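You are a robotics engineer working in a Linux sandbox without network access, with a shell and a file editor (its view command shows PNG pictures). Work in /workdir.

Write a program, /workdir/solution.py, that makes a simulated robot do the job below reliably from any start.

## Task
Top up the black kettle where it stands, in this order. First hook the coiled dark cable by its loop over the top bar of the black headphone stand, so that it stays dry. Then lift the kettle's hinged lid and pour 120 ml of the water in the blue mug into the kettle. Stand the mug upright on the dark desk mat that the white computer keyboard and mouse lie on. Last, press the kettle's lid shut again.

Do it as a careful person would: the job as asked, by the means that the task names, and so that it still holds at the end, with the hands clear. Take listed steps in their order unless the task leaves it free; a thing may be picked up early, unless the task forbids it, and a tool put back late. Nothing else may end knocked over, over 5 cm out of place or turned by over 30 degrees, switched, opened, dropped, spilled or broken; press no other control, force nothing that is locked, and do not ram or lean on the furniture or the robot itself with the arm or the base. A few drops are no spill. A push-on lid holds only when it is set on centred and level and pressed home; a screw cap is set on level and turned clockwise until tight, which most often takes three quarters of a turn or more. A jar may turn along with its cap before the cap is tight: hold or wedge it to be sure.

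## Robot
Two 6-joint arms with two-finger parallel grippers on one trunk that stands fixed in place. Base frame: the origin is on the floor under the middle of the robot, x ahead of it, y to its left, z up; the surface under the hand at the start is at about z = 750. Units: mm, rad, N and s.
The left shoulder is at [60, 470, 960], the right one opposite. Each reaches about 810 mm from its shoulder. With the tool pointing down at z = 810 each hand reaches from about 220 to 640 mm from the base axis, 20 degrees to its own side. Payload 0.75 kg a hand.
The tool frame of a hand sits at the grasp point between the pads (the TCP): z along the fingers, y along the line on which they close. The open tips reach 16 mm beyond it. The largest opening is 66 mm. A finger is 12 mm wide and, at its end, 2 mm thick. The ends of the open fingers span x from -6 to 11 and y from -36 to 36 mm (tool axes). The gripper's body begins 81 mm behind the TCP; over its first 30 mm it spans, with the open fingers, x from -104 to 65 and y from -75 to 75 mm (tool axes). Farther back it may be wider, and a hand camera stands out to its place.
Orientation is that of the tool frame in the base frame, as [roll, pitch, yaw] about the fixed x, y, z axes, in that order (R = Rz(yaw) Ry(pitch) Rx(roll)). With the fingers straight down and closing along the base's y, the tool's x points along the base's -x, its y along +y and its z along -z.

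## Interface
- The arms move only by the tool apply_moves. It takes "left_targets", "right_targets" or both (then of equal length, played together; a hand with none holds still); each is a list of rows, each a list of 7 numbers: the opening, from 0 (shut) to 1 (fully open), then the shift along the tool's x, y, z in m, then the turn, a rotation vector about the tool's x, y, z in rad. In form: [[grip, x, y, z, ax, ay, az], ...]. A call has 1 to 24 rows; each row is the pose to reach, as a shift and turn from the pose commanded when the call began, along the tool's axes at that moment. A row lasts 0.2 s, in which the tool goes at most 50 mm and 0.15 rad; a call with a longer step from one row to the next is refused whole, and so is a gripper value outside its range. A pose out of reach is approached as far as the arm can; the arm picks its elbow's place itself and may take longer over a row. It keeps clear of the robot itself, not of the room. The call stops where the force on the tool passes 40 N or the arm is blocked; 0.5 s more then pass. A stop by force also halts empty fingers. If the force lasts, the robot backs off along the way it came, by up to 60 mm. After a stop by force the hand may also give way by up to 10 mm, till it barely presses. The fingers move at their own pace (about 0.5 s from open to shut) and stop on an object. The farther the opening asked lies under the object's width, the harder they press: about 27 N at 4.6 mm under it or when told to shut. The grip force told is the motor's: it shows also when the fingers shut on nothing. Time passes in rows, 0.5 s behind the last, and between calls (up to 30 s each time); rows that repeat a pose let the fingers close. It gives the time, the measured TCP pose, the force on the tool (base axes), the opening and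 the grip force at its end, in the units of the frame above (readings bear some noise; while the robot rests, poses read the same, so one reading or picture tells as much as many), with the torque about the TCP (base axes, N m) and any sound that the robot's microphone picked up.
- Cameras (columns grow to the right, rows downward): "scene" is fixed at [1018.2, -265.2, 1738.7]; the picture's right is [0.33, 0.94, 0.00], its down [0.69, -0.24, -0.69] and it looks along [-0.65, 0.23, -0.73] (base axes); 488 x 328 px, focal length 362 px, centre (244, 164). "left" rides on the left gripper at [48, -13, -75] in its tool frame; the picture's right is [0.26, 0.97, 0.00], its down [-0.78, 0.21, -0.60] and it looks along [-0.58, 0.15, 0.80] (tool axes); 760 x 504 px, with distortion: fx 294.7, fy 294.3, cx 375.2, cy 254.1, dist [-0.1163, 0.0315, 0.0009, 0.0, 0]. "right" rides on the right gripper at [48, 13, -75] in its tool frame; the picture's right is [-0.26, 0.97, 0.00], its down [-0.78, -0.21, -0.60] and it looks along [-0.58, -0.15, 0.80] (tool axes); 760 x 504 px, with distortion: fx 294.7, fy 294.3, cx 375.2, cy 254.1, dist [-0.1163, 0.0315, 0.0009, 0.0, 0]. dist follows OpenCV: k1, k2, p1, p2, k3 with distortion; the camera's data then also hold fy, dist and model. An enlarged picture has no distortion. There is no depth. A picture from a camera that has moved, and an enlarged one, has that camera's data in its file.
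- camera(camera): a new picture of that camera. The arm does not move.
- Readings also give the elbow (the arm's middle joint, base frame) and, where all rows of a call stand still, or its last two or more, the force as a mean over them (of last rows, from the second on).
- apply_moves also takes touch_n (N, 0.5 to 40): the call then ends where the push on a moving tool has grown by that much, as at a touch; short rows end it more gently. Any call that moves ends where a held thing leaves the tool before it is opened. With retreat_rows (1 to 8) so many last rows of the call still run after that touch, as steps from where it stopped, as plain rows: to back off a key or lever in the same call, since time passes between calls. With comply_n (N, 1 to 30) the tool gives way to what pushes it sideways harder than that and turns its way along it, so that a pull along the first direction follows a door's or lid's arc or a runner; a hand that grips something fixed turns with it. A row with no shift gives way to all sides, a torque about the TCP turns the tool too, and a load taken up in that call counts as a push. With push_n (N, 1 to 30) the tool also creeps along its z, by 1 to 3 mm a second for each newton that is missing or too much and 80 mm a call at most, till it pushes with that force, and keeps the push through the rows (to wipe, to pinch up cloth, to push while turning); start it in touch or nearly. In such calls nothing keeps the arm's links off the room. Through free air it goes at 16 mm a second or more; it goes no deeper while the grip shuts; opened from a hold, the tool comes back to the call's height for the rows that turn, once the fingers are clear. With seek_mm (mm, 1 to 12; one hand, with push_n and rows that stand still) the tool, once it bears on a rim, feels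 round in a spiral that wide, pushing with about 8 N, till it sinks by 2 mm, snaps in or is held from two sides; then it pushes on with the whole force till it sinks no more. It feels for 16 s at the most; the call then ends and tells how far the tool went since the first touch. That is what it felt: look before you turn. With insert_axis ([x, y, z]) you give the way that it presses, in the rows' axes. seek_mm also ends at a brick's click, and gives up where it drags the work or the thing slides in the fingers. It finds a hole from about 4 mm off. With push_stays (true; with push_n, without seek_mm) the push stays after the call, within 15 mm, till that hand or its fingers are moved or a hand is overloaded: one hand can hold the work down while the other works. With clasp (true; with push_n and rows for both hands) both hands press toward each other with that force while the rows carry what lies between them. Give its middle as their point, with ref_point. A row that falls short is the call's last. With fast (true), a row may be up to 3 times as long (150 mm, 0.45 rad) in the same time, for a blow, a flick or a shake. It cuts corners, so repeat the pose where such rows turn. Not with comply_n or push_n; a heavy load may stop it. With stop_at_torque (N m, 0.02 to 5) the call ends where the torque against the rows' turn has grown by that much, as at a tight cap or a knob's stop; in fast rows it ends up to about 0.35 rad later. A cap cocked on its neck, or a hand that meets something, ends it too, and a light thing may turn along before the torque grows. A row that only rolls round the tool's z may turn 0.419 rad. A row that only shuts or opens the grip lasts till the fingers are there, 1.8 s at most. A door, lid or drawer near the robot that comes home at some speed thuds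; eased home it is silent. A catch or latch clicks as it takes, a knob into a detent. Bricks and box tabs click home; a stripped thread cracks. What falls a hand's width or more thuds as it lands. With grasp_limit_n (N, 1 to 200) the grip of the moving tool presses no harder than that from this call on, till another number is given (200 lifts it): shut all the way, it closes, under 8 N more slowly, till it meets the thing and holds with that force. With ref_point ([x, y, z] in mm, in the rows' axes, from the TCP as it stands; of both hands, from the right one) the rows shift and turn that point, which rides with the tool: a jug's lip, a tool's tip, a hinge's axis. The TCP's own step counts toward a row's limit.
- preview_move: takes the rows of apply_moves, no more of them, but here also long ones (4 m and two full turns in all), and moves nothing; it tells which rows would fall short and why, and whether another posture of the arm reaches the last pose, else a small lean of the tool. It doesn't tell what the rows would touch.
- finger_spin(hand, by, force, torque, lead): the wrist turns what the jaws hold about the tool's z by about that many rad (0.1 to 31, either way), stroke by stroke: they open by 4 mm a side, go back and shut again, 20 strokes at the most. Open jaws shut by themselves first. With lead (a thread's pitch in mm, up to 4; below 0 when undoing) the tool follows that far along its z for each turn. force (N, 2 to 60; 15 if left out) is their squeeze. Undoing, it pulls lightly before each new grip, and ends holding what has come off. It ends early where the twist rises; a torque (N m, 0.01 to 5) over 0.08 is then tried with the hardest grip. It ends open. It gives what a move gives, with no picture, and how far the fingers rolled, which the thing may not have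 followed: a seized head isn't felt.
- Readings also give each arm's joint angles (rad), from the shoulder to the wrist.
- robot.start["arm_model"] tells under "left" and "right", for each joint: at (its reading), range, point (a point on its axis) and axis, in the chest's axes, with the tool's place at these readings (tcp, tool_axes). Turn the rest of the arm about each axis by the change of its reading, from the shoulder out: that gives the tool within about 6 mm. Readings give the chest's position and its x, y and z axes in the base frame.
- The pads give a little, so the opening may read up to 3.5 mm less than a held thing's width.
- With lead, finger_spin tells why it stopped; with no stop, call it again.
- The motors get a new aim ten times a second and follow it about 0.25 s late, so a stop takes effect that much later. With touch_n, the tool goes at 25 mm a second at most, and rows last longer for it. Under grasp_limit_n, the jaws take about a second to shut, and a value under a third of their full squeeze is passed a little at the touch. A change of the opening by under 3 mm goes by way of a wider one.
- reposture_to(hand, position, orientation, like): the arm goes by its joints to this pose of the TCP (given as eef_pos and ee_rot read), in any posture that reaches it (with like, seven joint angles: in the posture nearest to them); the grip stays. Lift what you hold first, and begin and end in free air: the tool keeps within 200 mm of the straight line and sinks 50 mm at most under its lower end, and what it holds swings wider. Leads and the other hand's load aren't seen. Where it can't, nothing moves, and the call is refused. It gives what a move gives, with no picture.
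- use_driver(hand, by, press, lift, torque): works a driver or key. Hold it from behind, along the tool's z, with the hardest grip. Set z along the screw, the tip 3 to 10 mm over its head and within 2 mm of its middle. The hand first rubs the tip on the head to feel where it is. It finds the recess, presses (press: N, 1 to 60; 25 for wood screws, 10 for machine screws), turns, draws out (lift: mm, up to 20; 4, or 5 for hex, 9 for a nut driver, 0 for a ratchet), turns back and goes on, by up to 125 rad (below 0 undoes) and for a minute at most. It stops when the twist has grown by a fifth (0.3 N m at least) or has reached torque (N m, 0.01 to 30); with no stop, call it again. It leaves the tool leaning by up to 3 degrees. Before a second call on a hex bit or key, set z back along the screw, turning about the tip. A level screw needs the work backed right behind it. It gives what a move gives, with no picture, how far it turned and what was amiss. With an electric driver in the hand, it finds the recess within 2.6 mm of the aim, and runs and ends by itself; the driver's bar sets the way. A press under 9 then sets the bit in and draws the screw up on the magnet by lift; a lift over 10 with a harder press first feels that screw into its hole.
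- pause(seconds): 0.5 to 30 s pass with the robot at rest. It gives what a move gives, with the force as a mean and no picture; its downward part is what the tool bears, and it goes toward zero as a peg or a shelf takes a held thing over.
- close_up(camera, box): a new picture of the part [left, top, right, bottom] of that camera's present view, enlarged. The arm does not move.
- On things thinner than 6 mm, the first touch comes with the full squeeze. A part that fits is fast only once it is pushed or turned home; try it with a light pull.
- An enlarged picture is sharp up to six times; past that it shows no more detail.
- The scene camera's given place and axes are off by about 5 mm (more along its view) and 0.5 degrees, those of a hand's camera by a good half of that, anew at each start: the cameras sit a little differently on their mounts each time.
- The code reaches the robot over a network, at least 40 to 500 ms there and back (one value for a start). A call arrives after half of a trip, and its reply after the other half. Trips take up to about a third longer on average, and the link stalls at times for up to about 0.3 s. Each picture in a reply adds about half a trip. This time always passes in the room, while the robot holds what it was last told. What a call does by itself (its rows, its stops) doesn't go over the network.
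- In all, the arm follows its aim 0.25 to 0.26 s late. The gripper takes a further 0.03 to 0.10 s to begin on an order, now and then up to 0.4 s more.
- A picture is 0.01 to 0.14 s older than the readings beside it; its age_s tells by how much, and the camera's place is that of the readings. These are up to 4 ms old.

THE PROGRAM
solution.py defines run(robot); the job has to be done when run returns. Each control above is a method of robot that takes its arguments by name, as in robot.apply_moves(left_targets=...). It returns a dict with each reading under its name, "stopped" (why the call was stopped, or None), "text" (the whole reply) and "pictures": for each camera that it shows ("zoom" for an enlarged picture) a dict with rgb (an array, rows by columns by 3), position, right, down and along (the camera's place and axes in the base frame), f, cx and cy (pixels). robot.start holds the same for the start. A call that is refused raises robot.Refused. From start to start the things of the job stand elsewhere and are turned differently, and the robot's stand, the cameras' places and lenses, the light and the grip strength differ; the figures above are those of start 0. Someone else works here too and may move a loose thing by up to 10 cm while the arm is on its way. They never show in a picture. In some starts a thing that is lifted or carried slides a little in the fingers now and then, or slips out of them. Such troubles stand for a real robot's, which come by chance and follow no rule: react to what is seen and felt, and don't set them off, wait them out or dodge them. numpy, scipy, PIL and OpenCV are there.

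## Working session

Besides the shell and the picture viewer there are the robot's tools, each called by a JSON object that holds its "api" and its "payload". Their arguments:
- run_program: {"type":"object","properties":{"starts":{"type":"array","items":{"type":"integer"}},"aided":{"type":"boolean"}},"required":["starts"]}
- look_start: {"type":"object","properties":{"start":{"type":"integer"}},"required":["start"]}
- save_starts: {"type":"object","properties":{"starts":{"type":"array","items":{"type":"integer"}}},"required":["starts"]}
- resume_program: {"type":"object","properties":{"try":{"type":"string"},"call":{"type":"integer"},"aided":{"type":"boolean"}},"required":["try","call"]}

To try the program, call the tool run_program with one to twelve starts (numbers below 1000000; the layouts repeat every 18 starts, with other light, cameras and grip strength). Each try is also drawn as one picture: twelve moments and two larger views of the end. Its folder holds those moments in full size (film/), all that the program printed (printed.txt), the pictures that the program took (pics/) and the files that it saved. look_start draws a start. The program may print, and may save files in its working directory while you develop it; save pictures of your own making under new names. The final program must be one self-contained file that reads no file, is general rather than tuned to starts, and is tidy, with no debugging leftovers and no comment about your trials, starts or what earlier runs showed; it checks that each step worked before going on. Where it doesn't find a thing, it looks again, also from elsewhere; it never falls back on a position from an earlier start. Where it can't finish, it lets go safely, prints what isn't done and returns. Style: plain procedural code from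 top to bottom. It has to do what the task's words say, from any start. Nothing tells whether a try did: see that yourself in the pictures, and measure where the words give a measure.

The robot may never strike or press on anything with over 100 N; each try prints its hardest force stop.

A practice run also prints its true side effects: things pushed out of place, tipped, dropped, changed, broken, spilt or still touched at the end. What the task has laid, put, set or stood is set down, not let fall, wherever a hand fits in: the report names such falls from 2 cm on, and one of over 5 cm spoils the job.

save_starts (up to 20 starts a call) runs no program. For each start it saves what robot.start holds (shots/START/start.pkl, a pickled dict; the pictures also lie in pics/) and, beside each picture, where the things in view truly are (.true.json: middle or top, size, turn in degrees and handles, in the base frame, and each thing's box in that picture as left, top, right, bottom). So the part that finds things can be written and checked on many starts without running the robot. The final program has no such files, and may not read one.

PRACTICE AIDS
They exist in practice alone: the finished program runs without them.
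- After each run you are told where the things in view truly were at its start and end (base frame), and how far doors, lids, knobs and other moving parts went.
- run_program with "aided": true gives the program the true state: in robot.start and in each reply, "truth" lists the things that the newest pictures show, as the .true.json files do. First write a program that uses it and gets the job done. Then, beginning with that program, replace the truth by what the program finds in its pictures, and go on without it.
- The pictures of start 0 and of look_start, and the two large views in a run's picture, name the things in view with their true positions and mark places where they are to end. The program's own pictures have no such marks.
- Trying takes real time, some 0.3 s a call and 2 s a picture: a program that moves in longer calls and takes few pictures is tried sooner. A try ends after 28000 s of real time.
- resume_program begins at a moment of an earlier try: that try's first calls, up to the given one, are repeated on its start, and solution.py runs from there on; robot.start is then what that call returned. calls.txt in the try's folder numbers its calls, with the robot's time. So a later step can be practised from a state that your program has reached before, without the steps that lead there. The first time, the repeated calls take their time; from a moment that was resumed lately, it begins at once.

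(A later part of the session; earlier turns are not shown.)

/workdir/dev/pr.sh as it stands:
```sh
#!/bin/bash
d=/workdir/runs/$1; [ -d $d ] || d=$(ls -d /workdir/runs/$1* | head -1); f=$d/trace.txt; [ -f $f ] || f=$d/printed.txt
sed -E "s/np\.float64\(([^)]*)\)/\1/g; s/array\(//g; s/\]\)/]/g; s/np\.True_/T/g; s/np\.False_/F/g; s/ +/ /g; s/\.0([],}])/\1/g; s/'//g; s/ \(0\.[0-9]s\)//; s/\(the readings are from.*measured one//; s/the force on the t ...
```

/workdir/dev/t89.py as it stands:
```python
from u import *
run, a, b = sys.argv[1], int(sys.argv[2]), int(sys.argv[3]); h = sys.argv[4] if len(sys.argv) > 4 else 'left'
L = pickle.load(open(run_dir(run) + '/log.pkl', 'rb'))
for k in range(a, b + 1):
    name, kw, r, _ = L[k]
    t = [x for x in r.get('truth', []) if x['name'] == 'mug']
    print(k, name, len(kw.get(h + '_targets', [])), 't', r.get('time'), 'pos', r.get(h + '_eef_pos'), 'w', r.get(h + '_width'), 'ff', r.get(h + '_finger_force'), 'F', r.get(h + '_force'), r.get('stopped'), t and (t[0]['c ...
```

{"api": "run_program", "payload": {"starts": [104,107,78,145,146,147,148,149,150,151,152,153], "aided": true}}

```text
start 104: the program ran to its end; ended at 385 s after 160 calls; force stops 0; side effects: none; picture: runs/042_start104/film.png
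truly, at the start (base frame, mm): coiled cable middle [259.0, -167.0, 757.0], turned -48.0 degrees; headphone stand top [404.0, -349.0, 1020.0], turned -137.0 degrees; kettle lid middle [390.0, 35.0, 949.0], turned to -0.0 degrees (shut 0.0, open 82.0); mug middle [336.0, 344.0, 797.0], turned 31.0 degrees; kettle middle [362.0, 32.0, 848.0], turned -172.0 degrees; desk mat middle [666.0, 355.0, 751.0], turned -91.0 degrees; kettle switch middle [325.0, 124.0, 772.0], turned to -0.0 degrees (shut 0.0, open 14.0); headphone stand middle [410.0, -355.0, 890.0], turned -137.0 degrees
truly, at the end (base frame, mm): coiled cable middle [396.0, -345.0, 976.0], turned -141.0 degrees; headphone stand top [404.0, -349.0, 1020.0], turned -137.0 degrees; kettle lid middle [389.0, 35.0, 949.0], turned to -0.0 degrees (shut 0.0, open 82.0); mug middle [576.0, 269.0, 800.0], turned 83.0 degrees; kettle middle [362.0, 32.0, 848.0], turned -172.0 degrees; desk mat middle [666.0, 355.0, 751.0], turned -91.0 degrees; headphone stand middle [410.0, -355.0, 890.0], turned -137.0 degrees
truly, parts that move: kettle lid turns from 0 (shut) to 82 (open) degrees: -0 at the start, -0 to 82 on the way, -0 at the end; kettle switch turns from 0 (shut) to 14 (open) degrees: -0 at the start, -0 to -0 on the way, 0 at the end; menu key slides from 0 (shut) to 2 (open) mm: -0 at the start, -0 to -0 on the way, -0 at the end; right ctrl key slides from 0 (shut) to 2 (open) mm: -0 at the start, -0 to -0 on the way, -0 at the end; right alt key slides from 0 (shut) to 2 (open) mm: -0 at the start, -0 to -0 on the way, -0 at the end; arrow left key slides from 0 (shut) to 2 (open) mm: -0 at the start, -0 to -0 on the way, -0 at the end; arrow down key slides from 0 (shut) to 2 (open) mm: -0 at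 the start, -0 to -0 on the way, -0 at the end; arrow right key slides from 0 (shut) to 2 (open) mm: -0 at the start, -0 to -0 on the way, -0 at the end
poured 123 ml

start 107: the program ran to its end; ended at 356 s after 183 calls; force stops 0; side effects: usb cable on the floor; picture: runs/042_start107/film.png
truly, at the start (base frame, mm): coiled cable middle [302.0, -253.0, 757.0], turned 167.0 degrees; headphone stand top [428.0, -384.0, 1020.0], turned 170.0 degrees; kettle lid middle [353.0, -51.0, 949.0], turned to -0.0 degrees (shut 0.0, open 82.0); mug middle [375.0, 329.0, 797.0], turned 71.0 degrees; kettle middle [345.0, -24.0, 848.0], turned 106.0 degrees; desk mat middle [666.0, 305.0, 751.0], turned -91.0 degrees; kettle switch middle [432.0, 26.0, 772.0], turned to -0.0 degrees (shut 0.0, open 14.0)
truly, at the end (base frame, mm): headphone stand top [428.0, -384.0, 1020.0], turned 170.0 degrees; kettle lid middle [353.0, -51.0, 949.0], turned to -0.0 degrees (shut 0.0, open 82.0); mug middle [375.0, 329.0, 797.0], turned 71.0 degrees; kettle middle [345.0, -24.0, 848.0], turned 106.0 degrees; desk mat middle [666.0, 305.0, 751.0], turned -91.0 degrees; kettle switch middle [432.0, 26.0, 772.0], turned to -0.0 degrees (shut 0.0, open 14.0)
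truly, parts that move: kettle lid turns from 0 (shut) to 82 (open) degrees: -0 at the start, -0 to -0 on the way, -0 at the end; kettle switch turns from 0 (shut) to 14 (open) degrees: -0 at the start, -0 to -0 on the way, -0 at the end; right alt key slides from 0 (shut) to 2 (open) mm: -0 at the start, -0 to -0 on the way, -0 at the end; menu key slides from 0 (shut) to 2 (open) mm: -0 at the start, -0 to -0 on the way, -0 at the end; space key slides from 0 (shut) to 2 (open) mm: -0 at the start, -0 to -0 on the way, -0 at the end; right ctrl key slides from 0 (shut) to 2 (open) mm: -0 at the start, -0 to -0 on the way, -0 at the end; number pad point key slides from 0 (shut) to 2 (open) mm: -0 at the start, -0 to -0 on the way, -0 at the end; number pad comma key slides from 0 (shut) to 2 (open) mm: -0 at the start, -0 to -0 on the way, -0 at the end
    raise RuntimeError("the cable doesn't get onto the bar")
RuntimeError: the cable doesn't get onto the bar

start 78: the program ran to its end; ended at 490 s after 164 calls; force stops 0; side effects: none; picture: runs/042_start78/film.png
truly, at the start (base frame, mm): coiled cable middle [291.0, -177.0, 757.0], turned -141.0 degrees; headphone stand top [423.0, -202.0, 1021.0], turned -90.0 degrees; kettle lid middle [372.0, 9.0, 949.0], turned to -0.0 degrees (shut 0.0, open 82.0); mug middle [343.0, 403.0, 797.0], turned 94.0 degrees; kettle middle [344.0, 4.0, 848.0], turned -169.0 degrees; desk mat middle [666.0, 405.0, 751.0], turned -91.0 degrees; kettle switch middle [302.0, 94.0, 772.0], turned to -0.0 degrees (shut 0.0, open 14.0); headphone stand middle [435.0, -201.0, 891.0], turned -90.0 degrees
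truly, at the end (base frame, mm): coiled cable middle [420.0, -198.0, 978.0], turned 78.0 degrees; headphone stand top [423.0, -202.0, 1021.0], turned -90.0 degrees; kettle lid middle [371.0, 8.0, 949.0], turned to -0.0 degrees (shut 0.0, open 82.0); mug middle [561.0, 272.0, 800.0], turned -148.0 degrees; kettle middle [344.0, 3.0, 848.0], turned -169.0 degrees; desk mat middle [666.0, 405.0, 751.0], turned -91.0 degrees
truly, parts that move: kettle lid turns from 0 (shut) to 82 (open) degrees: -0 at the start, -0 to 81.8 on the way, -0 at the end; kettle switch turns from 0 (shut) to 14 (open) degrees: -0 at the start, -0 to -0 on the way, 0 at the end; arrow left key slides from 0 (shut) to 2 (open) mm: -0 at the start, -0 to -0 on the way, -0 at the end; arrow down key slides from 0 (shut) to 2 (open) mm: -0 at the start, -0 to -0 on the way, -0 at the end; right ctrl key slides from 0 (shut) to 2 (open) mm: -0 at the start, -0 to -0 on the way, -0 at the end; arrow right key slides from 0 (shut) to 2 (open) mm: -0 at the start, -0 to -0 on the way, -0 at the end; menu key slides from 0 (shut) to 2 (open) mm: -0 at the start, -0 to -0 on the way, -0 at the end; number pad zero key slides from 0 (shut) to 2 (open) mm: -0 at the start, -0 to -0 on the way, -0 at the end
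poured 117 ml

start 145: the program ran to its end; ended at 430 s after 163 calls; force stops 0; side effects: none; picture: runs/042_start145/film.png
truly, at the start (base frame, mm): coiled cable middle [267.0, -280.0, 757.0], turned -126.0 degrees; headphone stand top [432.0, -458.0, 1020.0], turned -176.0 degrees; kettle lid middle [421.0, -94.0, 949.0], turned to -0.0 degrees (shut 0.0, open 82.0); mug middle [399.0, 215.0, 797.0], turned 38.0 degrees; kettle middle [420.0, -122.0, 848.0], turned -90.0 degrees; desk mat middle [666.0, 255.0, 751.0], turned -91.0 degrees; kettle switch middle [323.0, -146.0, 772.0], turned to -0.0 degrees (shut 0.0, open 14.0)
truly, at the end (base frame, mm): coiled cable middle [429.0, -450.0, 975.0], turned -158.0 degrees; headphone stand top [432.0, -458.0, 1020.0], turned -176.0 degrees; kettle lid middle [420.0, -94.0, 949.0], turned to -0.0 degrees (shut 0.0, open 82.0); mug middle [595.0, 271.0, 800.0], turned -1.0 degrees; kettle middle [420.0, -122.0, 848.0], turned -90.0 degrees; desk mat middle [666.0, 255.0, 751.0], turned -91.0 degrees
truly, parts that move: kettle lid turns from 0 (shut) to 82 (open) degrees: -0 at the start, -0 to 81.8 on the way, -0 at the end; kettle switch turns from 0 (shut) to 14 (open) degrees: -0 at the start, -0 to -0 on the way, 0 at the end; space key slides from 0 (shut) to 2 (open) mm: -0 at the start, -0 to -0 on the way, -0 at the end; right alt key slides from 0 (shut) to 2 (open) mm: -0 at the start, -0 to -0 on the way, -0 at the end; number pad comma key slides from 0 (shut) to 2 (open) mm: -0 at the start, -0 to -0 on the way, -0 at the end; mouse wheel turns from 0 (shut) to 360 (open) degrees: 0 at the start, 0 to 0 on the way, 0 at the end; number pad point key slides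 from 0 (shut) to 2 (open) mm: -0 at the start, -0 to -0 on the way, -0 at the end; mouse button slides from 0 (shut) to 1 (open) mm: -0 at the start, -0 to -0 on the way, -0 at the end
poured 120 ml

start 146: the program ran to its end; ended at 624 s after 242 calls; force stops 0; side effects: none; picture: runs/042_start146/film.png
truly, at the start (base frame, mm): coiled cable middle [328.0, -362.0, 757.0], turned 87.0 degrees; headphone stand top [476.0, -439.0, 1020.0], turned -171.0 degrees; kettle lid middle [367.0, -39.0, 949.0], turned to -0.0 degrees (shut 0.0, open 82.0); mug middle [363.0, 172.0, 797.0], turned 88.0 degrees; kettle middle [379.0, -64.0, 848.0], turned -64.0 degrees; desk mat middle [716.0, 255.0, 751.0], turned -91.0 degrees; kettle switch middle [303.0, -129.0, 772.0], turned to -0.0 degrees (shut 0.0, open 14.0)
truly, at the end (base frame, mm): coiled cable middle [483.0, -433.0, 982.0], turned -2.0 degrees; headphone stand top [476.0, -439.0, 1020.0], turned -171.0 degrees; kettle lid middle [367.0, -40.0, 949.0], turned to -0.0 degrees (shut 0.0, open 82.0); mug middle [611.0, 308.0, 800.0], turned 164.0 degrees; kettle middle [379.0, -65.0, 848.0], turned -64.0 degrees; desk mat middle [716.0, 255.0, 751.0], turned -91.0 degrees; kettle switch middle [303.0, -129.0, 772.0], turned to 0.0 degrees (shut 0.0, open 14.0)
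truly, parts that move: kettle lid turns from 0 (shut) to 82 (open) degrees: -0 at the start, -0 to 82 on the way, -0 at the end; kettle switch turns from 0 (shut) to 14 (open) degrees: -0 at the start, -0 to -0 on the way, 0 at the end; arrow down key slides from 0 (shut) to 2 (open) mm: -0 at the start, -0 to -0 on the way, -0 at the end; arrow left key slides from 0 (shut) to 2 (open) mm: -0 at the start, -0 to -0 on the way, -0 at the end; arrow right key slides from 0 (shut) to 2 (open) mm: -0 at the start, -0 to -0 on the way, -0 at the end; right ctrl key slides from 0 (shut) to 2 (open) mm: -0 at the start, -0 to -0 on the way, -0 at the end; number pad zero key slides from 0 (shut) to 2 (open) mm: -0 at the start, -0 to -0 on the way, -0 at the end; menu key slides from 0 (shut) to 2 (open) mm: -0 at the start, -0 to -0 on the way, -0 at the end
poured 121 ml

start 147: the program ran to its end; ended at 399 s after 164 calls; force stops 0; side effects: none; picture: runs/042_start147/film.png
truly, at the start (base frame, mm): coiled cable middle [381.0, -229.0, 757.0], turned 4.0 degrees; headphone stand top [468.0, -373.0, 1020.0], turned -177.0 degrees; kettle lid middle [384.0, -22.0, 949.0], turned to -0.0 degrees (shut 0.0, open 82.0); mug middle [439.0, 202.0, 797.0], turned 62.0 degrees; kettle middle [412.0, -23.0, 848.0], turned -2.0 degrees; desk mat middle [716.0, 305.0, 751.0], turned -91.0 degrees; kettle switch middle [433.0, -120.0, 772.0], turned to -0.0 degrees (shut 0.0, open 14.0)
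truly, at the end (base frame, mm): coiled cable middle [471.0, -366.0, 977.0], turned 8.0 degrees; headphone stand top [468.0, -373.0, 1020.0], turned -177.0 degrees; kettle lid middle [382.0, -21.0, 949.0], turned to -0.0 degrees (shut 0.0, open 82.0); mug middle [618.0, 336.0, 800.0], turned 135.0 degrees; kettle middle [410.0, -22.0, 848.0], turned 0.0 degrees; desk mat middle [716.0, 305.0, 751.0], turned -91.0 degrees
truly, parts that move: kettle lid turns from 0 (shut) to 82 (open) degrees: -0 at the start, -0 to 81.9 on the way, -0 at the end; kettle switch turns from 0 (shut) to 14 (open) degrees: -0 at the start, -0 to -0 on the way, 0 at the end; number pad comma key slides from 0 (shut) to 2 (open) mm: -0 at the start, -0 to -0 on the way, -0 at the end; number pad point key slides from 0 (shut) to 2 (open) mm: -0 at the start, -0 to -0 on the way, -0 at the end; mouse wheel turns from 0 (shut) to 360 (open) degrees: 0 at the start, 0 to 0 on the way, 0 at the end; number pad ok key slides from 0 (shut) to 2 (open) mm: -0 at the start, -0 to -0 on the way, -0 at the end; mouse button slides from 0 (shut) to 1 (open) mm: -0 at the start, -0 to -0 on the way, -0 at the end; number pad zero key slides from 0 (shut) to 2 (open) mm: -0 at the start, -0 to -0 on the way, -0 at the end
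poured 121 ml

start 148: the program ran to its end; ended at 435 s after 158 calls; force stops 0; side effects: none; picture: runs/042_start148/film.png
truly, at the start (base frame, mm): coiled cable middle [263.0, -118.0, 757.0], turned -167.0 degrees; headphone stand top [314.0, -391.0, 1020.0], turned -152.0 degrees; kettle lid middle [421.0, -43.0, 949.0], turned to -0.0 degrees (shut 0.0, open 82.0); mug middle [332.0, 288.0, 797.0], turned -88.0 degrees; kettle middle [420.0, -71.0, 848.0], turned -90.0 degrees; desk mat middle [666.0, 305.0, 751.0], turned -91.0 degrees; kettle switch middle [323.0, -95.0, 772.0], turned to -0.0 degrees (shut 0.0, open 14.0); headphone stand middle [318.0, -399.0, 890.0], turned -152.0 degrees
truly, at the end (base frame, mm): coiled cable middle [310.0, -389.0, 976.0], turned -135.0 degrees; headphone stand top [314.0, -391.0, 1020.0], turned -152.0 degrees; kettle lid middle [421.0, -44.0, 949.0], turned to -0.0 degrees (shut 0.0, open 82.0); mug middle [611.0, 277.0, 800.0], turned 51.0 degrees; kettle middle [420.0, -72.0, 848.0], turned -90.0 degrees; desk mat middle [666.0, 305.0, 751.0], turned -91.0 degrees; headphone stand middle [318.0, -399.0, 890.0], turned -152.0 degrees
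truly, parts that move: kettle lid turns from 0 (shut) to 82 (open) degrees: -0 at the start, -0 to 81.8 on the way, -0 at the end; kettle switch turns from 0 (shut) to 14 (open) degrees: -0 at the start, -0 to -0 on the way, 0 at the end; right alt key slides from 0 (shut) to 2 (open) mm: -0 at the start, -0 to -0 on the way, -0 at the end; menu key slides from 0 (shut) to 2 (open) mm: -0 at the start, -0 to -0 on the way, -0 at the end; space key slides from 0 (shut) to 2 (open) mm: -0 at the start, -0 to -0 on the way, -0 at the end; right ctrl key slides from 0 (shut) to 2 (open) mm: -0 at the start, -0 to -0 on the way, -0 at the end; alt key slides from 0 (shut) to 2 (open) mm: -0 at the start, -0 to -0 on the way, -0 at the end; number pad comma key slides from 0 (shut) to 2 (open) mm: -0 at the start, -0 to -0 on the way, -0 at the end
poured 121 ml

start 149: the program ran to its end; ended at 390 s after 153 calls; force stops 0; side effects: none; picture: runs/042_start149/film.png
truly, at the start (base frame, mm): coiled cable middle [287.0, -229.0, 757.0], turned -72.0 degrees; headphone stand top [452.0, -302.0, 1020.0], turned 178.0 degrees; kettle lid middle [412.0, 6.0, 949.0], turned to -0.0 degrees (shut 0.0, open 82.0); mug middle [374.0, 180.0, 797.0], turned -38.0 degrees; kettle middle [384.0, 8.0, 848.0], turned 177.0 degrees; desk mat middle [716.0, 355.0, 751.0], turned -91.0 degrees; kettle switch middle [364.0, 105.0, 772.0], turned to -0.0 degrees (shut 0.0, open 14.0); headphone stand middle [452.0, -311.0, 890.0], turned 178.0 degrees
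truly, at the end (base frame, mm): coiled cable middle [456.0, -295.0, 977.0], turned -1.0 degrees; headphone stand top [453.0, -302.0, 1020.0], turned 177.0 degrees; kettle lid middle [411.0, 6.0, 949.0], turned to -0.0 degrees (shut 0.0, open 82.0); mug middle [635.0, 331.0, 800.0], turned 63.0 degrees; kettle middle [383.0, 8.0, 848.0], turned 177.0 degrees; desk mat middle [716.0, 355.0, 751.0], turned -91.0 degrees
truly, parts that move: kettle lid turns from 0 (shut) to 82 (open) degrees: -0 at the start, -0 to 82 on the way, -0 at the end; kettle switch turns from 0 (shut) to 14 (open) degrees: -0 at the start, -0 to -0 on the way, 0 at the end; number pad comma key slides from 0 (shut) to 2 (open) mm: -0 at the start, -0 to -0 on the way, -0 at the end; number pad point key slides from 0 (shut) to 2 (open) mm: -0 at the start, -0 to -0 on the way, -0 at the end; mouse wheel turns from 0 (shut) to 360 (open) degrees: 0 at the start, 0 to 0 on the way, 0 at the end; number pad ok key slides from 0 (shut) to 2 (open) mm: -0 at the start, -0 to -0 on the way, -0 at the end; mouse button slides from 0 (shut) to 1 (open) mm: -0 at the start, -0 to -0 on the way, -0 at the end; number pad zero key slides from 0 (shut) to 2 (open) mm: -0 at the start, -0 to -0 on the way, -0 at the end
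poured 122 ml

start 150: the program ran to its end; ended at 571 s after 222 calls; force stops 0; side effects: none; picture: runs/042_start150/film.png
truly, at the start (base frame, mm): coiled cable middle [291.0, -177.0, 757.0], turned -141.0 degrees; headphone stand top [423.0, -202.0, 1021.0], turned -90.0 degrees; kettle lid middle [372.0, 9.0, 949.0], turned to -0.0 degrees (shut 0.0, open 82.0); mug middle [343.0, 403.0, 797.0], turned 94.0 degrees; kettle middle [344.0, 4.0, 848.0], turned -169.0 degrees; desk mat middle [666.0, 405.0, 751.0], turned -91.0 degrees; kettle switch middle [302.0, 94.0, 772.0], turned to -0.0 degrees (shut 0.0, open 14.0); headphone stand middle [435.0, -201.0, 891.0], turned -90.0 degrees
truly, at the end (base frame, mm): coiled cable middle [423.0, -201.0, 977.0], turned 60.0 degrees; headphone stand top [423.0, -202.0, 1021.0], turned -90.0 degrees; kettle lid middle [371.0, 8.0, 949.0], turned to -0.0 degrees (shut 0.0, open 82.0); mug middle [562.0, 284.0, 800.0], turned 139.0 degrees; kettle middle [344.0, 3.0, 848.0], turned -169.0 degrees; desk mat middle [666.0, 405.0, 751.0], turned -91.0 degrees
truly, parts that move: kettle lid turns from 0 (shut) to 82 (open) degrees: -0 at the start, -0 to 82 on the way, -0 at the end; kettle switch turns from 0 (shut) to 14 (open) degrees: -0 at the start, -0 to -0 on the way, 0 at the end; right ctrl key slides from 0 (shut) to 2 (open) mm: -0 at the start, -0 to -0 on the way, -0 at the end; arrow right key slides from 0 (shut) to 2 (open) mm: -0 at the start, -0 to -0 on the way, -0 at the end; menu key slides from 0 (shut) to 2 (open) mm: -0 at the start, -0 to -0 on the way, -0 at the end; number pad zero key slides from 0 (shut) to 2 (open) mm: -0 at the start, -0 to -0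 on the way, -0 at the end; right alt key slides from 0 (shut) to 2 (open) mm: -0 at the start, -0 to -0 on the way, -0 at the end; number pad point key slides from 0 (shut) to 2 (open) mm: -0 at the start, -0 to -0 on the way, -0 at the end
poured 119 ml

start 151: the program ran to its end; ended at 402 s after 158 calls; force stops 0; side effects: none; picture: runs/042_start151/film.png
truly, at the start (base frame, mm): coiled cable middle [337.0, -213.0, 757.0], turned -49.0 degrees; headphone stand top [473.0, -252.0, 1021.0], turned -90.0 degrees; kettle lid middle [440.0, 0.0, 949.0], turned to -0.0 degrees (shut 0.0, open 82.0); mug middle [332.0, 223.0, 797.0], turned 0.0 degrees; kettle middle [412.0, 4.0, 848.0], turned 174.0 degrees; desk mat middle [716.0, 355.0, 751.0], turned -91.0 degrees; kettle switch middle [399.0, 102.0, 772.0], turned to -0.0 degrees (shut 0.0, open 14.0); headphone stand middle [485.0, -251.0, 891.0], turned -90.0 degrees
truly, at the end (base frame, mm): coiled cable middle [471.0, -255.0, 978.0], turned -97.0 degrees; headphone stand top [473.0, -252.0, 1021.0], turned -90.0 degrees; kettle lid middle [440.0, 1.0, 949.0], turned to -0.0 degrees (shut 0.0, open 82.0); mug middle [621.0, 328.0, 800.0], turned 103.0 degrees; kettle middle [412.0, 5.0, 848.0], turned 175.0 degrees; desk mat middle [716.0, 355.0, 751.0], turned -91.0 degrees
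truly, parts that move: kettle lid turns from 0 (shut) to 82 (open) degrees: -0 at the start, -0 to 82 on the way, -0 at the end; kettle switch turns from 0 (shut) to 14 (open) degrees: -0 at the start, -0 to -0 on the way, 0 at the end; number pad comma key slides from 0 (shut) to 2 (open) mm: -0 at the start, -0 to -0 on the way, -0 at the end; number pad point key slides from 0 (shut) to 2 (open) mm: -0 at the start, -0 to -0 on the way, -0 at the end; number pad ok key slides from 0 (shut) to 2 (open) mm: -0 at the start, -0 to -0 on the way, -0 at the end; mouse button slides from 0 (shut) to 1 (open) mm: -0 at the start, -0 to -0 on the way, -0 at the end; number pad three key slides from 0 (shut) to 2 (open) mm: -0 at the start, -0 to -0 on the way, -0 at the end; number pad zero key slides from 0 (shut) to 2 (open) mm: -0 at the start, -0 to -0 on the way, -0 at the end
poured 118 ml

start 152: the program ran to its end; ended at 427 s after 153 calls; force stops 0; side effects: none; picture: runs/042_start152/film.png
truly, at the start (base frame, mm): coiled cable middle [294.0, -203.0, 757.0], turned 74.0 degrees; headphone stand top [373.0, -392.0, 1020.0], turned 34.0 degrees; kettle lid middle [471.0, -44.0, 949.0], turned to -0.0 degrees (shut 0.0, open 82.0); mug middle [426.0, 149.0, 797.0], turned -131.0 degrees; kettle middle [470.0, -72.0, 848.0], turned -90.0 degrees; desk mat middle [716.0, 305.0, 751.0], turned -91.0 degrees; kettle switch middle [373.0, -96.0, 772.0], turned to -0.0 degrees (shut 0.0, open 14.0); headphone stand middle [368.0, -385.0, 890.0], turned 34.0 degrees
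truly, at the end (base frame, mm): coiled cable middle [375.0, -411.0, 982.0], turned -123.0 degrees; headphone stand top [373.0, -392.0, 1020.0], turned 34.0 degrees; kettle lid middle [469.0, -43.0, 949.0], turned to -0.0 degrees (shut 0.0, open 82.0); mug middle [612.0, 358.0, 800.0], turned -171.0 degrees; kettle middle [469.0, -71.0, 848.0], turned -89.0 degrees; desk mat middle [716.0, 305.0, 751.0], turned -91.0 degrees; headphone stand middle [368.0, -385.0, 890.0], turned 34.0 degrees
truly, parts that move: kettle lid turns from 0 (shut) to 82 (open) degrees: -0 at the start, -0 to 82 on the way, -0 at the end; kettle switch turns from 0 (shut) to 14 (open) degrees: -0 at the start, -0 to -0 on the way, 0 at the end; number pad comma key slides from 0 (shut) to 2 (open) mm: -0 at the start, -0 to -0 on the way, -0 at the end; mouse wheel turns from 0 (shut) to 360 (open) degrees: 0 at the start, 0 to 0 on the way, 0 at the end; number pad point key slides from 0 (shut) to 2 (open) mm: -0 at the start, -0 to -0 on the way, -0 at the end; mouse button slides from 0 (shut) to 1 (open) mm: -0 at the start, -0 to -0 on the way, -0 at the end; number pad ok key slides from 0 (shut) to 2 (open) mm: -0 at the start, -0 to -0 on the way, -0 at the end; number pad three key slides from 0 (shut) to 2 (open) mm: -0 at the start, -0 to -0 on the way, -0 at the end
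poured 120 ml

start 153: the program ran to its end; ended at 414 s after 149 calls; force stops 0; side effects: none; picture: runs/042_start153/film.png
truly, at the start (base frame, mm): coiled cable middle [246.0, -202.0, 757.0], turned 165.0 degrees; headphone stand top [393.0, -263.0, 1020.0], turned -89.0 degrees; kettle lid middle [371.0, 38.0, 949.0], turned to -0.0 degrees (shut 0.0, open 82.0); mug middle [353.0, 355.0, 797.0], turned 29.0 degrees; kettle middle [376.0, 10.0, 848.0], turned -79.0 degrees; desk mat middle [666.0, 355.0, 751.0], turned -91.0 degrees; kettle switch middle [286.0, -32.0, 772.0], turned to -0.0 degrees (shut 0.0, open 14.0); headphone stand middle [402.0, -263.0, 890.0], turned -89.0 degrees
truly, at the end (base frame, mm): coiled cable middle [377.0, -266.0, 977.0], turned -107.0 degrees; headphone stand top [393.0, -263.0, 1020.0], turned -89.0 degrees; kettle lid middle [371.0, 37.0, 949.0], turned to -0.0 degrees (shut 0.0, open 82.0); mug middle [589.0, 245.0, 800.0], turned -51.0 degrees; kettle middle [376.0, 10.0, 848.0], turned -79.0 degrees; desk mat middle [666.0, 355.0, 751.0], turned -91.0 degrees; headphone stand middle [402.0, -263.0, 890.0], turned -89.0 degrees
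truly, parts that move: kettle lid turns from 0 (shut) to 82 (open) degrees: -0 at the start, -0 to 82 on the way, -0 at the end; kettle switch turns from 0 (shut) to 14 (open) degrees: -0 at the start, -0 to -0 on the way, 0 at the end; menu key slides from 0 (shut) to 2 (open) mm: -0 at the start, -0 to -0 on the way, -0 at the end; right ctrl key slides from 0 (shut) to 2 (open) mm: -0 at the start, -0 to -0 on the way, -0 at the end; right alt key slides from 0 (shut) to 2 (open) mm: -0 at the start, -0 to -0 on the way, -0 at the end; arrow left key slides from 0 (shut) to 2 (open) mm: -0 at the start, -0 to -0 on the way, -0 at the end; arrow down key slides from 0 (shut) to 2 (open) mm: -0 at the start, -0 to -0 on the way, -0 at the end; arrow right key slides from 0 (shut) to 2 (open) mm: -0 at the start, -0 to -0 on the way, -0 at the end
poured 122 ml
```

```bash
cd /workdir/dev; ./pr.sh 042_start107 | grep -v -E "fit_mug|refit|watch" | head -90 | cut -c1-220
```

```text
== survey
 [40] calibrate -> 0.5776065261427163 (1.7s)
== find_things
 [40] find_mat -> ([498. 0. 750.] [1.  -0.02 0. ] (-288 696.0)) (8.4s)
 [40] calibrate -> 0.35487556171062806 (1.4s)
 [40] search kettle -> ([353.8 -59.1 104.9] 0.67 {[345 -24 848] 106 t0}) (4.4s)
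 [40] search mug -> ([370.6 310.7 70.4] 0.69 {[375 329 797] 71 t0}) (3.4s)
 [40] search stand -> ([425.4 -400.8 79.8] 0.75 {top: [428 -384 1020] 170}) (2.9s)
 [40] search cable -> ([320.2 -261.2 166.0] 0.76 {[302 -253 757] 167 t0}) (3.4s)
CHECKPOINT find_things call 40
== hang_cable
 [40] plan_cable right -> [0.65 0.17 -0.74] (12.3s)
 [42] travel right -> True
 [43] confirm cable -> (True 0.63 [322.2 -260.5 167.1] 750.5 {[302 -253 757] 167 t0})
 [44] glide 10 right -> ([-0.74 1.09 1.19] F [-11.4 -7.5 6] w 38.0)
 [45] confirm cable -> (True 0.62 [323.  -259.9 167.7] 750.3 {[302 -253 757] 167 t0})
 [46] glide 10 right -> ([0.26 0.32 0.28] F [-11.3 -6.4 5.7] w 38.0)
 [47] grip 0 right -> 11.3
 [48] glide 12 right -> ([-2.23 -1.82 -3.63] F [-1.4 -0.3 -9.3] w 8.9)
 [49] seat_cable right -> (True 0.09 [7.99 28.8 17.9] [-0.7  0.04 -0.71] {[306 -259 812] -178 t3})
 STOP call 51 stopped in row 7 (right hand): the held thing left the tool; the commanded pose is now the measured one
 SOUND call 52 heard: thud
 [52] travel 30 right -> False
 [54] search cable -> ([238.3 -159.3 128.6] 0.14 {[153 -254 7] 18 t180}) (1.0s)
 [55] travel 45 right -> True
 [57] search cable -> ([238.1 -158.7 120.9] 0.12 {[153 -254 7] 18 t180}) (1.3s)
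 [58] travel 45 right -> True
 [60] search cable -> ([238.7  -158.7 -110.5] 0.13 {[153 -254 7] 18 t180}) (1.1s)
 [61] travel 45 right -> True
 [63] search cable -> ([225.9 -335.9  -104.5] 0.2 {[153 -254 7] 18 t180}) (1.4s)
 [64] travel 45 right -> True
 [66] search cable -> ([225.1 -336.6 103.7] 0.2 {[153 -254 7] 18 t180}) (1.0s)
 [67] travel 45 right -> True
 [69] search cable -> ([224.9 -277.0 -103.5] 0.18 {[153 -254 7] 18 t180}) (1.3s)
 [70] travel 45 right -> True
 [72] search cable -> ([225.8 -334.8 -104.1 ] 0.2 {[153 -254 7] 18 t180})
 [73] travel right -> True
 [78] search cable -> ([373.4 305.6 76.8] 0.43 {[153 -254 7] 18 t180})
 [80] search cable -> ([374.9 306.6 94.8] 0.46 {[153 -254 7] 18 t180}) (1.1s)
 [82] travel 45 right -> True
 [84] search cable -> ([371.5 305.0 86.1] 0.47 {[153 -254 7] 18 t180}) (1.1s)
 [85] travel 45 right -> True
 [87] search cable -> ([371.4 305.0 86.2] 0.45 {[153 -254 7] 18 t180})
 [88] search cable -> ([372.1 305.1 76.5] 0.43 {[153 -254 7] 18 t180})
 [89] search cable -> ([373.2 305.4 79.2] 0.4 {[153 -254 7] 18 t180})
 [90] travel 45 right -> True
 [92] search cable -> ([369.6 294.8 79.8] 0.34 {[153 -254 7] 18 t180})
 [93] search cable -> ([305.7 356.7 -51.4] 0.41 {[153 -254 7] 18 t180})
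 [93] plan_cable right -> False
 [95] search cable -> ([372.3 294.6 79.7] 0.36 {[153 -254 7] 18 t180}) (1.2s)
 [96] travel 45 right -> True
 [98] search cable -> ([370.9  300.9 85.9] 0.45 {[153 -254 7] 18 t180}) (1.3s)
 [99] travel 45 right -> True
 [101] search cable -> ([370.1 304.8 78.6] 0.43 {[153 -254 7] 18 t180}) (1.1s)
 [102] search cable -> ([372.1 304.9 155.4] 0.4 {[153 -254 7] 18 t180})
 [103] search cable -> ([373.3 305.5  79.1] 0.41 {[153 -254 7] 18 t180})
 [104] search cable -> ([373.2 305.4 78.6] 0.42 {[153 -254 7] 18 t180})
 [105] search cable -> ([305.1 357.1 -49.9] 0.4 {[153 -254 7] 18 t180})
 [107] travel right -> True
 [112] search cable -> ([373.6 305.7 76.5 ] 0.42 {[153 -254 7] 18 t180}) (1.0s)
 [114] search cable -> ([374.7 306.6 94.4] 0.46 {[153 -254 7] 18 t180}) (1.0s)
 [116] travel 45 right -> True
 [118] search cable -> ([371.1 304.9 75.5] 0.47 {[153 -254 7] 18 t180}) (1.2s)
 [119] travel 45 right -> True
 [121] search cable -> ([370.6 304.9 78.2] 0.45 {[153 -254 7] 18 t180}) (1.0s)
 [122] search cable -> ([372.8 305.2  87.5] 0.4 {[153 -254 7] 18 t180})
 [123] search cable -> ([373.7 305.6 156.5] 0.41 {[153 -254 7] 18 t180})
 [124] travel 45 right -> True
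 [126] search cable -> ([372.2 298.9 80.5] 0.33 {[153 -254 7] 18 t180}) (1.0s)
 [127] search cable -> ([372.4 305.0 87.9] 0.41 {[153 -254 7] 18 t180})
 [127] plan_cable right -> False
 [129] search cable -> ([372.3 299.8 80.3] 0.34 {[153 -254 7] 18 t180})
 [130] travel 45 right -> True
 [132] search cable -> ([371.1 304.8 86.3] 0.49 {[153 -254 7] 18 t180})
 [133] travel 45 right -> True
 [135] search cable -> ([371.3 304.9 86.4] 0.48 {[153 -254 7] 18 t180})
 [136] search cable -> ([373.0 305.1 87.6] 0.4 {[153 -254 7] 18 t180})
 [137] search cable -> ([372.9 305.2 87.7] 0.4 {[153 -254 7] 18 t180})
 [138] travel 45 right -> True
 [140] search cable -> ([372.1 294.3 80.5 ] 0.35 {[153 -254 7] 18 t180})
 [141] search cable -> ([372.7 305.1 155.7] 0.4 {[153 -254 7] 18 t180})
 [141] plan_cable right -> False
 [143] search cable -> ([369.5 295.1 79.8] 0.35 {[153 -254 7] 18 t180})
 [144] travel 45 right -> True
 [146] search cable -> ([370.8  304.8 85.9] 0.46 {[153 -254 7] 18 t180}) (1.2s)
 [147] travel 45 right -> True
 [149] search cable -> ([371.0 304.8 86.6] 0.48 {[153 -254 7] 18 t180})
 [150] search cable -> ([373.6 305.5 156.4] 0.4 {[153 -254 7] 18 t180})
 [151] search cable -> ([372.9 305.2  155.9] 0.41 {[153 -254 7] 18 t180})
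 [152] travel 45 right -> True
```

View /workdir/runs/042_start107/film.png

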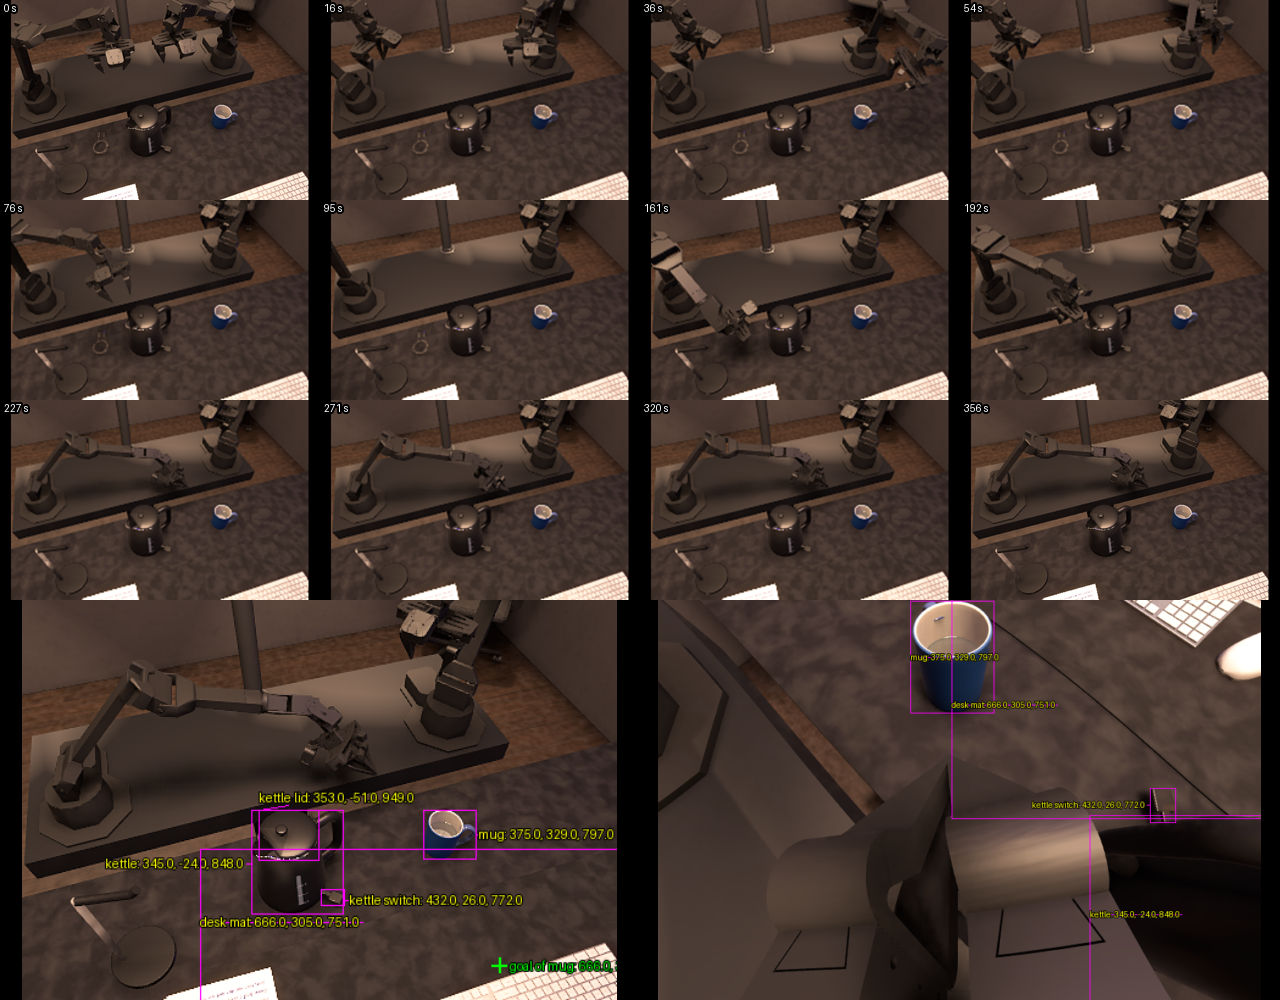

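```bash
cd /workdir/dev; python3 t89.py 042_start107 46 53 right | cut -c1-250; cat sh.py; python3 sh.py 042_start107 45 49; cat t99.py
```

```text
46 apply_moves 5 t 150.0 pos [328.7, -224.1, 770.9] w 38.0 ff 0.0 F [-11.3, -6.4, 5.7] None ([375.0, 329.0, 797.0], 0)
47 apply_moves 3 t 151.7 pos [329.1, -223.8, 770.6] w 11.3 ff 21.4 F [-6.4, -4.1, 7.0] None ([375.0, 329.0, 797.0], 0)
48 apply_moves 10 t 154.7 pos [326.2, -225.8, 837.0] w 8.9 ff 22.1 F [-1.4, -0.3, -9.3] None ([375.0, 329.0, 797.0], 0)
49 camera 0 t None pos None w None ff None F None None ([375.0, 329.0, 797.0], 0)
50 apply_moves 17 t 160.8 pos [288.3, -206.0, 882.1] w 8.9 ff 22.2 F [13.7, 8.4, -5.7] None ([375.0, 329.0, 797.0], 0)
51 apply_moves 17 t 163.1 pos [280.8, -205.8, 889.9] w 0.0 ff 17.7 F [-11.7, -6.2, 0.7] stopped in row 7 (right hand): the held thing left the tool; the commanded pose is now the measured one ([375.0, 329.0, 797.0], 0)
52 reposture_to 0 t 164.2 pos [281.2, -205.9, 889.7] w 0.0 ff 17.3 F [0.9, -1.1, -2.2] None ([375.0, 329.0, 797.0], 0)
53 camera 0 t None pos None w None ff None F None None ([375.0, 329.0, 797.0], 0)
#!/usr/bin/env python3
"""sh.py run call... : the program's views with the things drawn in"""
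from u import *
def shots(run): return pickle.load(open(sorted(glob.glob(f'/workdir/runs/{run}*'))[0] + '/shots.pkl', 'rb'))
def drawn(v, later=None, gamma=0.6):
    src = later or v
    parts = []
    held = [l[0] for l in src.loads.values() if l]
    for n, p in src.things.items():
        if n not in held: parts.append((SHAPES[n], p))
    if 'kettle' in src.things: parts.append((LID, lid_pose(src.things['kettle'], src.lid)))
    if v.camera != 'scene' and src.loads[v.camera]: parts.append((SHAPES[src.loads[v.camera][0]], v.tool @ src.loads[v.camera][1]))
    im = (255 * (v.rgb / 255.) ** gamma).astype(np.uint8)
    for shape, pose in parts:
        for u_, v_ in visible_outline(v, shape, pose)[1]: im[int(round(v_)), int(round(u_))] = (0, 255, 0)
    return im
if __name__ == '__main__':
    S = shots(sys.argv[1]); calls = list(map(int, sys.argv[2:]))
    ims = [drawn(v, S[min(k + 1, len(S) - 1)] if os.environ.get('LATER') else None) for k, v in enumerate(S) if v.call in calls]
    n = len(ims)
    show(ims, 2 if n <= 4 else 3, 1.0, 1.0 if n <= 4 else 0.72, labels=[str(v.call) for v in S if v.call in calls])
from u import *
def rows_of(kw): return kw.get('left_targets') or kw.get('right_targets')
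tot = {}
for d in sorted(glob.glob('/workdir/runs/02[3-9]*') + glob.glob('/workdir/runs/03*')):
    if not os.path.exists(d + '/log.pkl'): continue
    L = pickle.load(open(d + '/log.pkl', 'rb'))
    for h in ('left', 'right'):
        held = None; prev = None
        for i, (name, kw, r, pics) in enumerate(L):
            wd = r.get(h + '_width')
            if wd is None: continue
            p = np.array(r[h + '_eef_pos']); rows = kw.get(h + '_targets')
            if held is None and rows and rows[-1][0] == 0 and 2.5 < wd < 18 and prev is not None and prev[1] > 20:
                held = dict(i=i, t=r['time'], p=p, way=0, F=r[h + '_finger_force'], kind='mug' if p[2] > 800 else 'cable', w=wd, moving=0)
            elif held:
                held['way'] += np.linalg.norm(p - prev[0]); held['moving'] += 0.2 * len(rows or [])
                if rows and rows[-1][0] > 0:
                    tot.setdefault(held['kind'], []).append((d, 0, held['way'])); held = None
                elif wd < 2.5:
                    R = np.array(rows) if rows else None
                    step = np.linalg.norm(np.diff(np.vstack([np.zeros(3), R[:, 1:4]]), axis=0), axis=1).max() * 1000 if rows else 0
                    print(os.path.basename(d), held['kind'], f"call {i} F{held['F']:.0f} w{held['w']} before {prev[1]} dt {r['time'] - held['t']:.0f} way {held['way']:.0f} rise {p[2] - held['p'][2]:.0f} step {step:.0f} rows {len(rows or [])}", (r['stopped'] or '')[:18])
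                    tot.setdefault(held['kind'], []).append((d, 1, held['way'])); held = None
            prev = p, wd
for k, v in tot.items(): print(k, len(v), sum(x[1] for x in v), 'way', sum(x[2] for x in v))
```

View /workdir/pics/m.png

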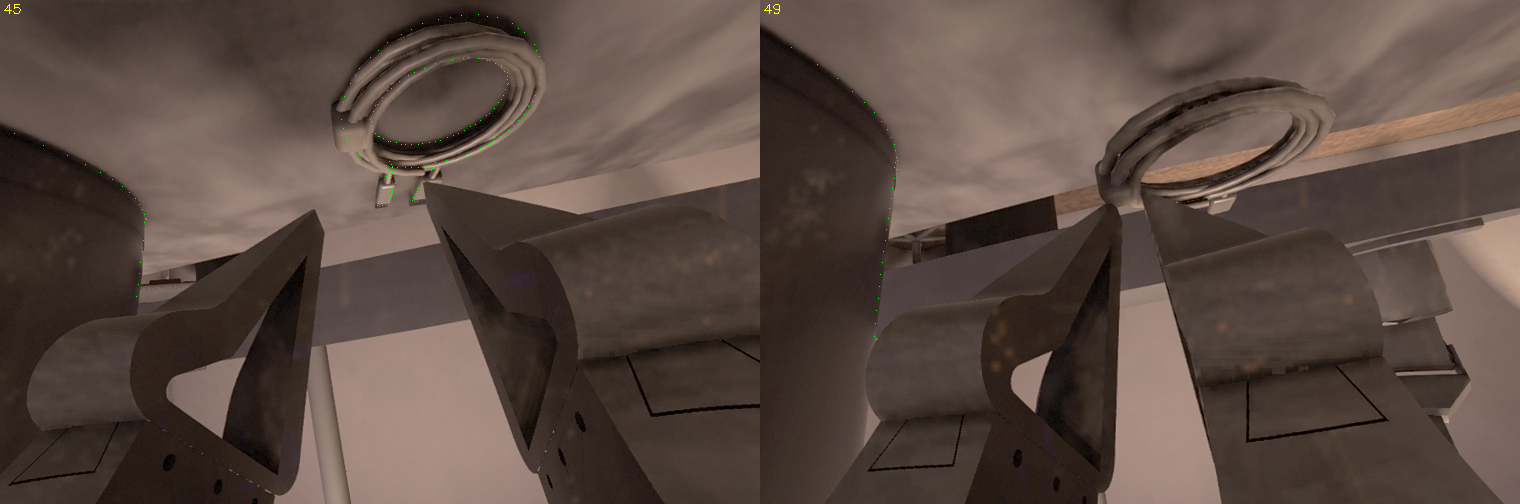

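```bash
cd /workdir/dev; sed -i "s#glob.glob('/workdir/runs/03\*'))#glob.glob('/workdir/runs/0[34]*'))#" t99.py; python3 t99.py
```

```text
023_start11 cable call 47 F27 w12.6 before 12.6 dt 3 way 62 rise 62 step 12 rows 10 stopped in row 10 
025_start25 mug call 318 F33 w7.2 before 6.5 dt 10 way 160 rise 96 step 15 rows 15 stopped in row 13 
026_start18 mug call 125 F33 w6.9 before 5.7 dt 12 way 153 rise 132 step 19 rows 19 stopped in row 12 
026_start23 cable call 50 F27 w11.9 before 11.9 dt 2 way 63 rise 63 step 12 rows 10 stopped in row 10 
031_start6 mug call 132 F20 w7.2 before 6.0 dt 6 way 50 rise 50 step 6 rows 11 stopped in row 10 
031_start6 mug call 152 F19 w7.2 before 7.1 dt 16 way 279 rise 209 step 14 rows 18 
031_start6 cable call 49 F20 w12.1 before 12.1 dt 3 way 69 rise 69 step 15 rows 10 
031_start8 mug call 105 F33 w7.4 before 5.4 dt 5 way 51 rise 51 step 7 rows 8 
034_start6 mug call 109 F13 w7.5 before 7.0 dt 7 way 55 rise 55 step 7 rows 9 stopped in row 9 (
034_start9 mug call 97 F16 w8.3 before 6.9 dt 8 way 57 rise 56 step 7 rows 9 stopped in row 9 (
035_start25 mug call 166 F13 w5.4 before 5.4 dt 7 way 58 rise 57 step 7 rows 8 stopped in row 8 (
035_start6 mug call 246 F20 w5.6 before 5.6 dt 10 way 133 rise 133 step 11 rows 19 stopped in row 11 
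035_start8 mug call 61 F34 w6.2 before 6.4 dt 9 way 123 rise 123 step 10 rows 20 stopped in row 13 
035_start9 mug call 193 F14 w6.8 before 5.7 dt 6 way 58 rise 58 step 8 rows 8 stopped in row 8 (
035_start9 mug call 264 F30 w5.4 before 5.4 dt 6 way 57 rise 57 step 7 rows 9 
037_start73 mug call 100 F25 w7.5 before 7.2 dt 27 way 172 rise 103 step 9 rows 18 stopped in row 14 
040_start144 mug call 121 F23 w7.7 before 6.3 dt 6 way 50 rise 49 step 8 rows 8 
040_start144 mug call 139 F23 w7.5 before 6.6 dt 17 way 260 rise 251 step 17 rows 20 stopped in row 20 
042_start107 cable call 51 F21 w11.3 before 8.9 dt 11 way 139 rise 119 step 4 rows 17 stopped in row 7 (
042_start146 mug call 148 F33 w7.2 before 7.2 dt 6 way 51 rise 50 step 8 rows 8 
042_start146 mug call 166 F33 w6.3 before 5.7 dt 11 way 143 rise 80 step 13 rows 17 stopped in row 13 
cable 94 4 way 53746.9208448454
mug 276 17 way 157742.34660932774
```

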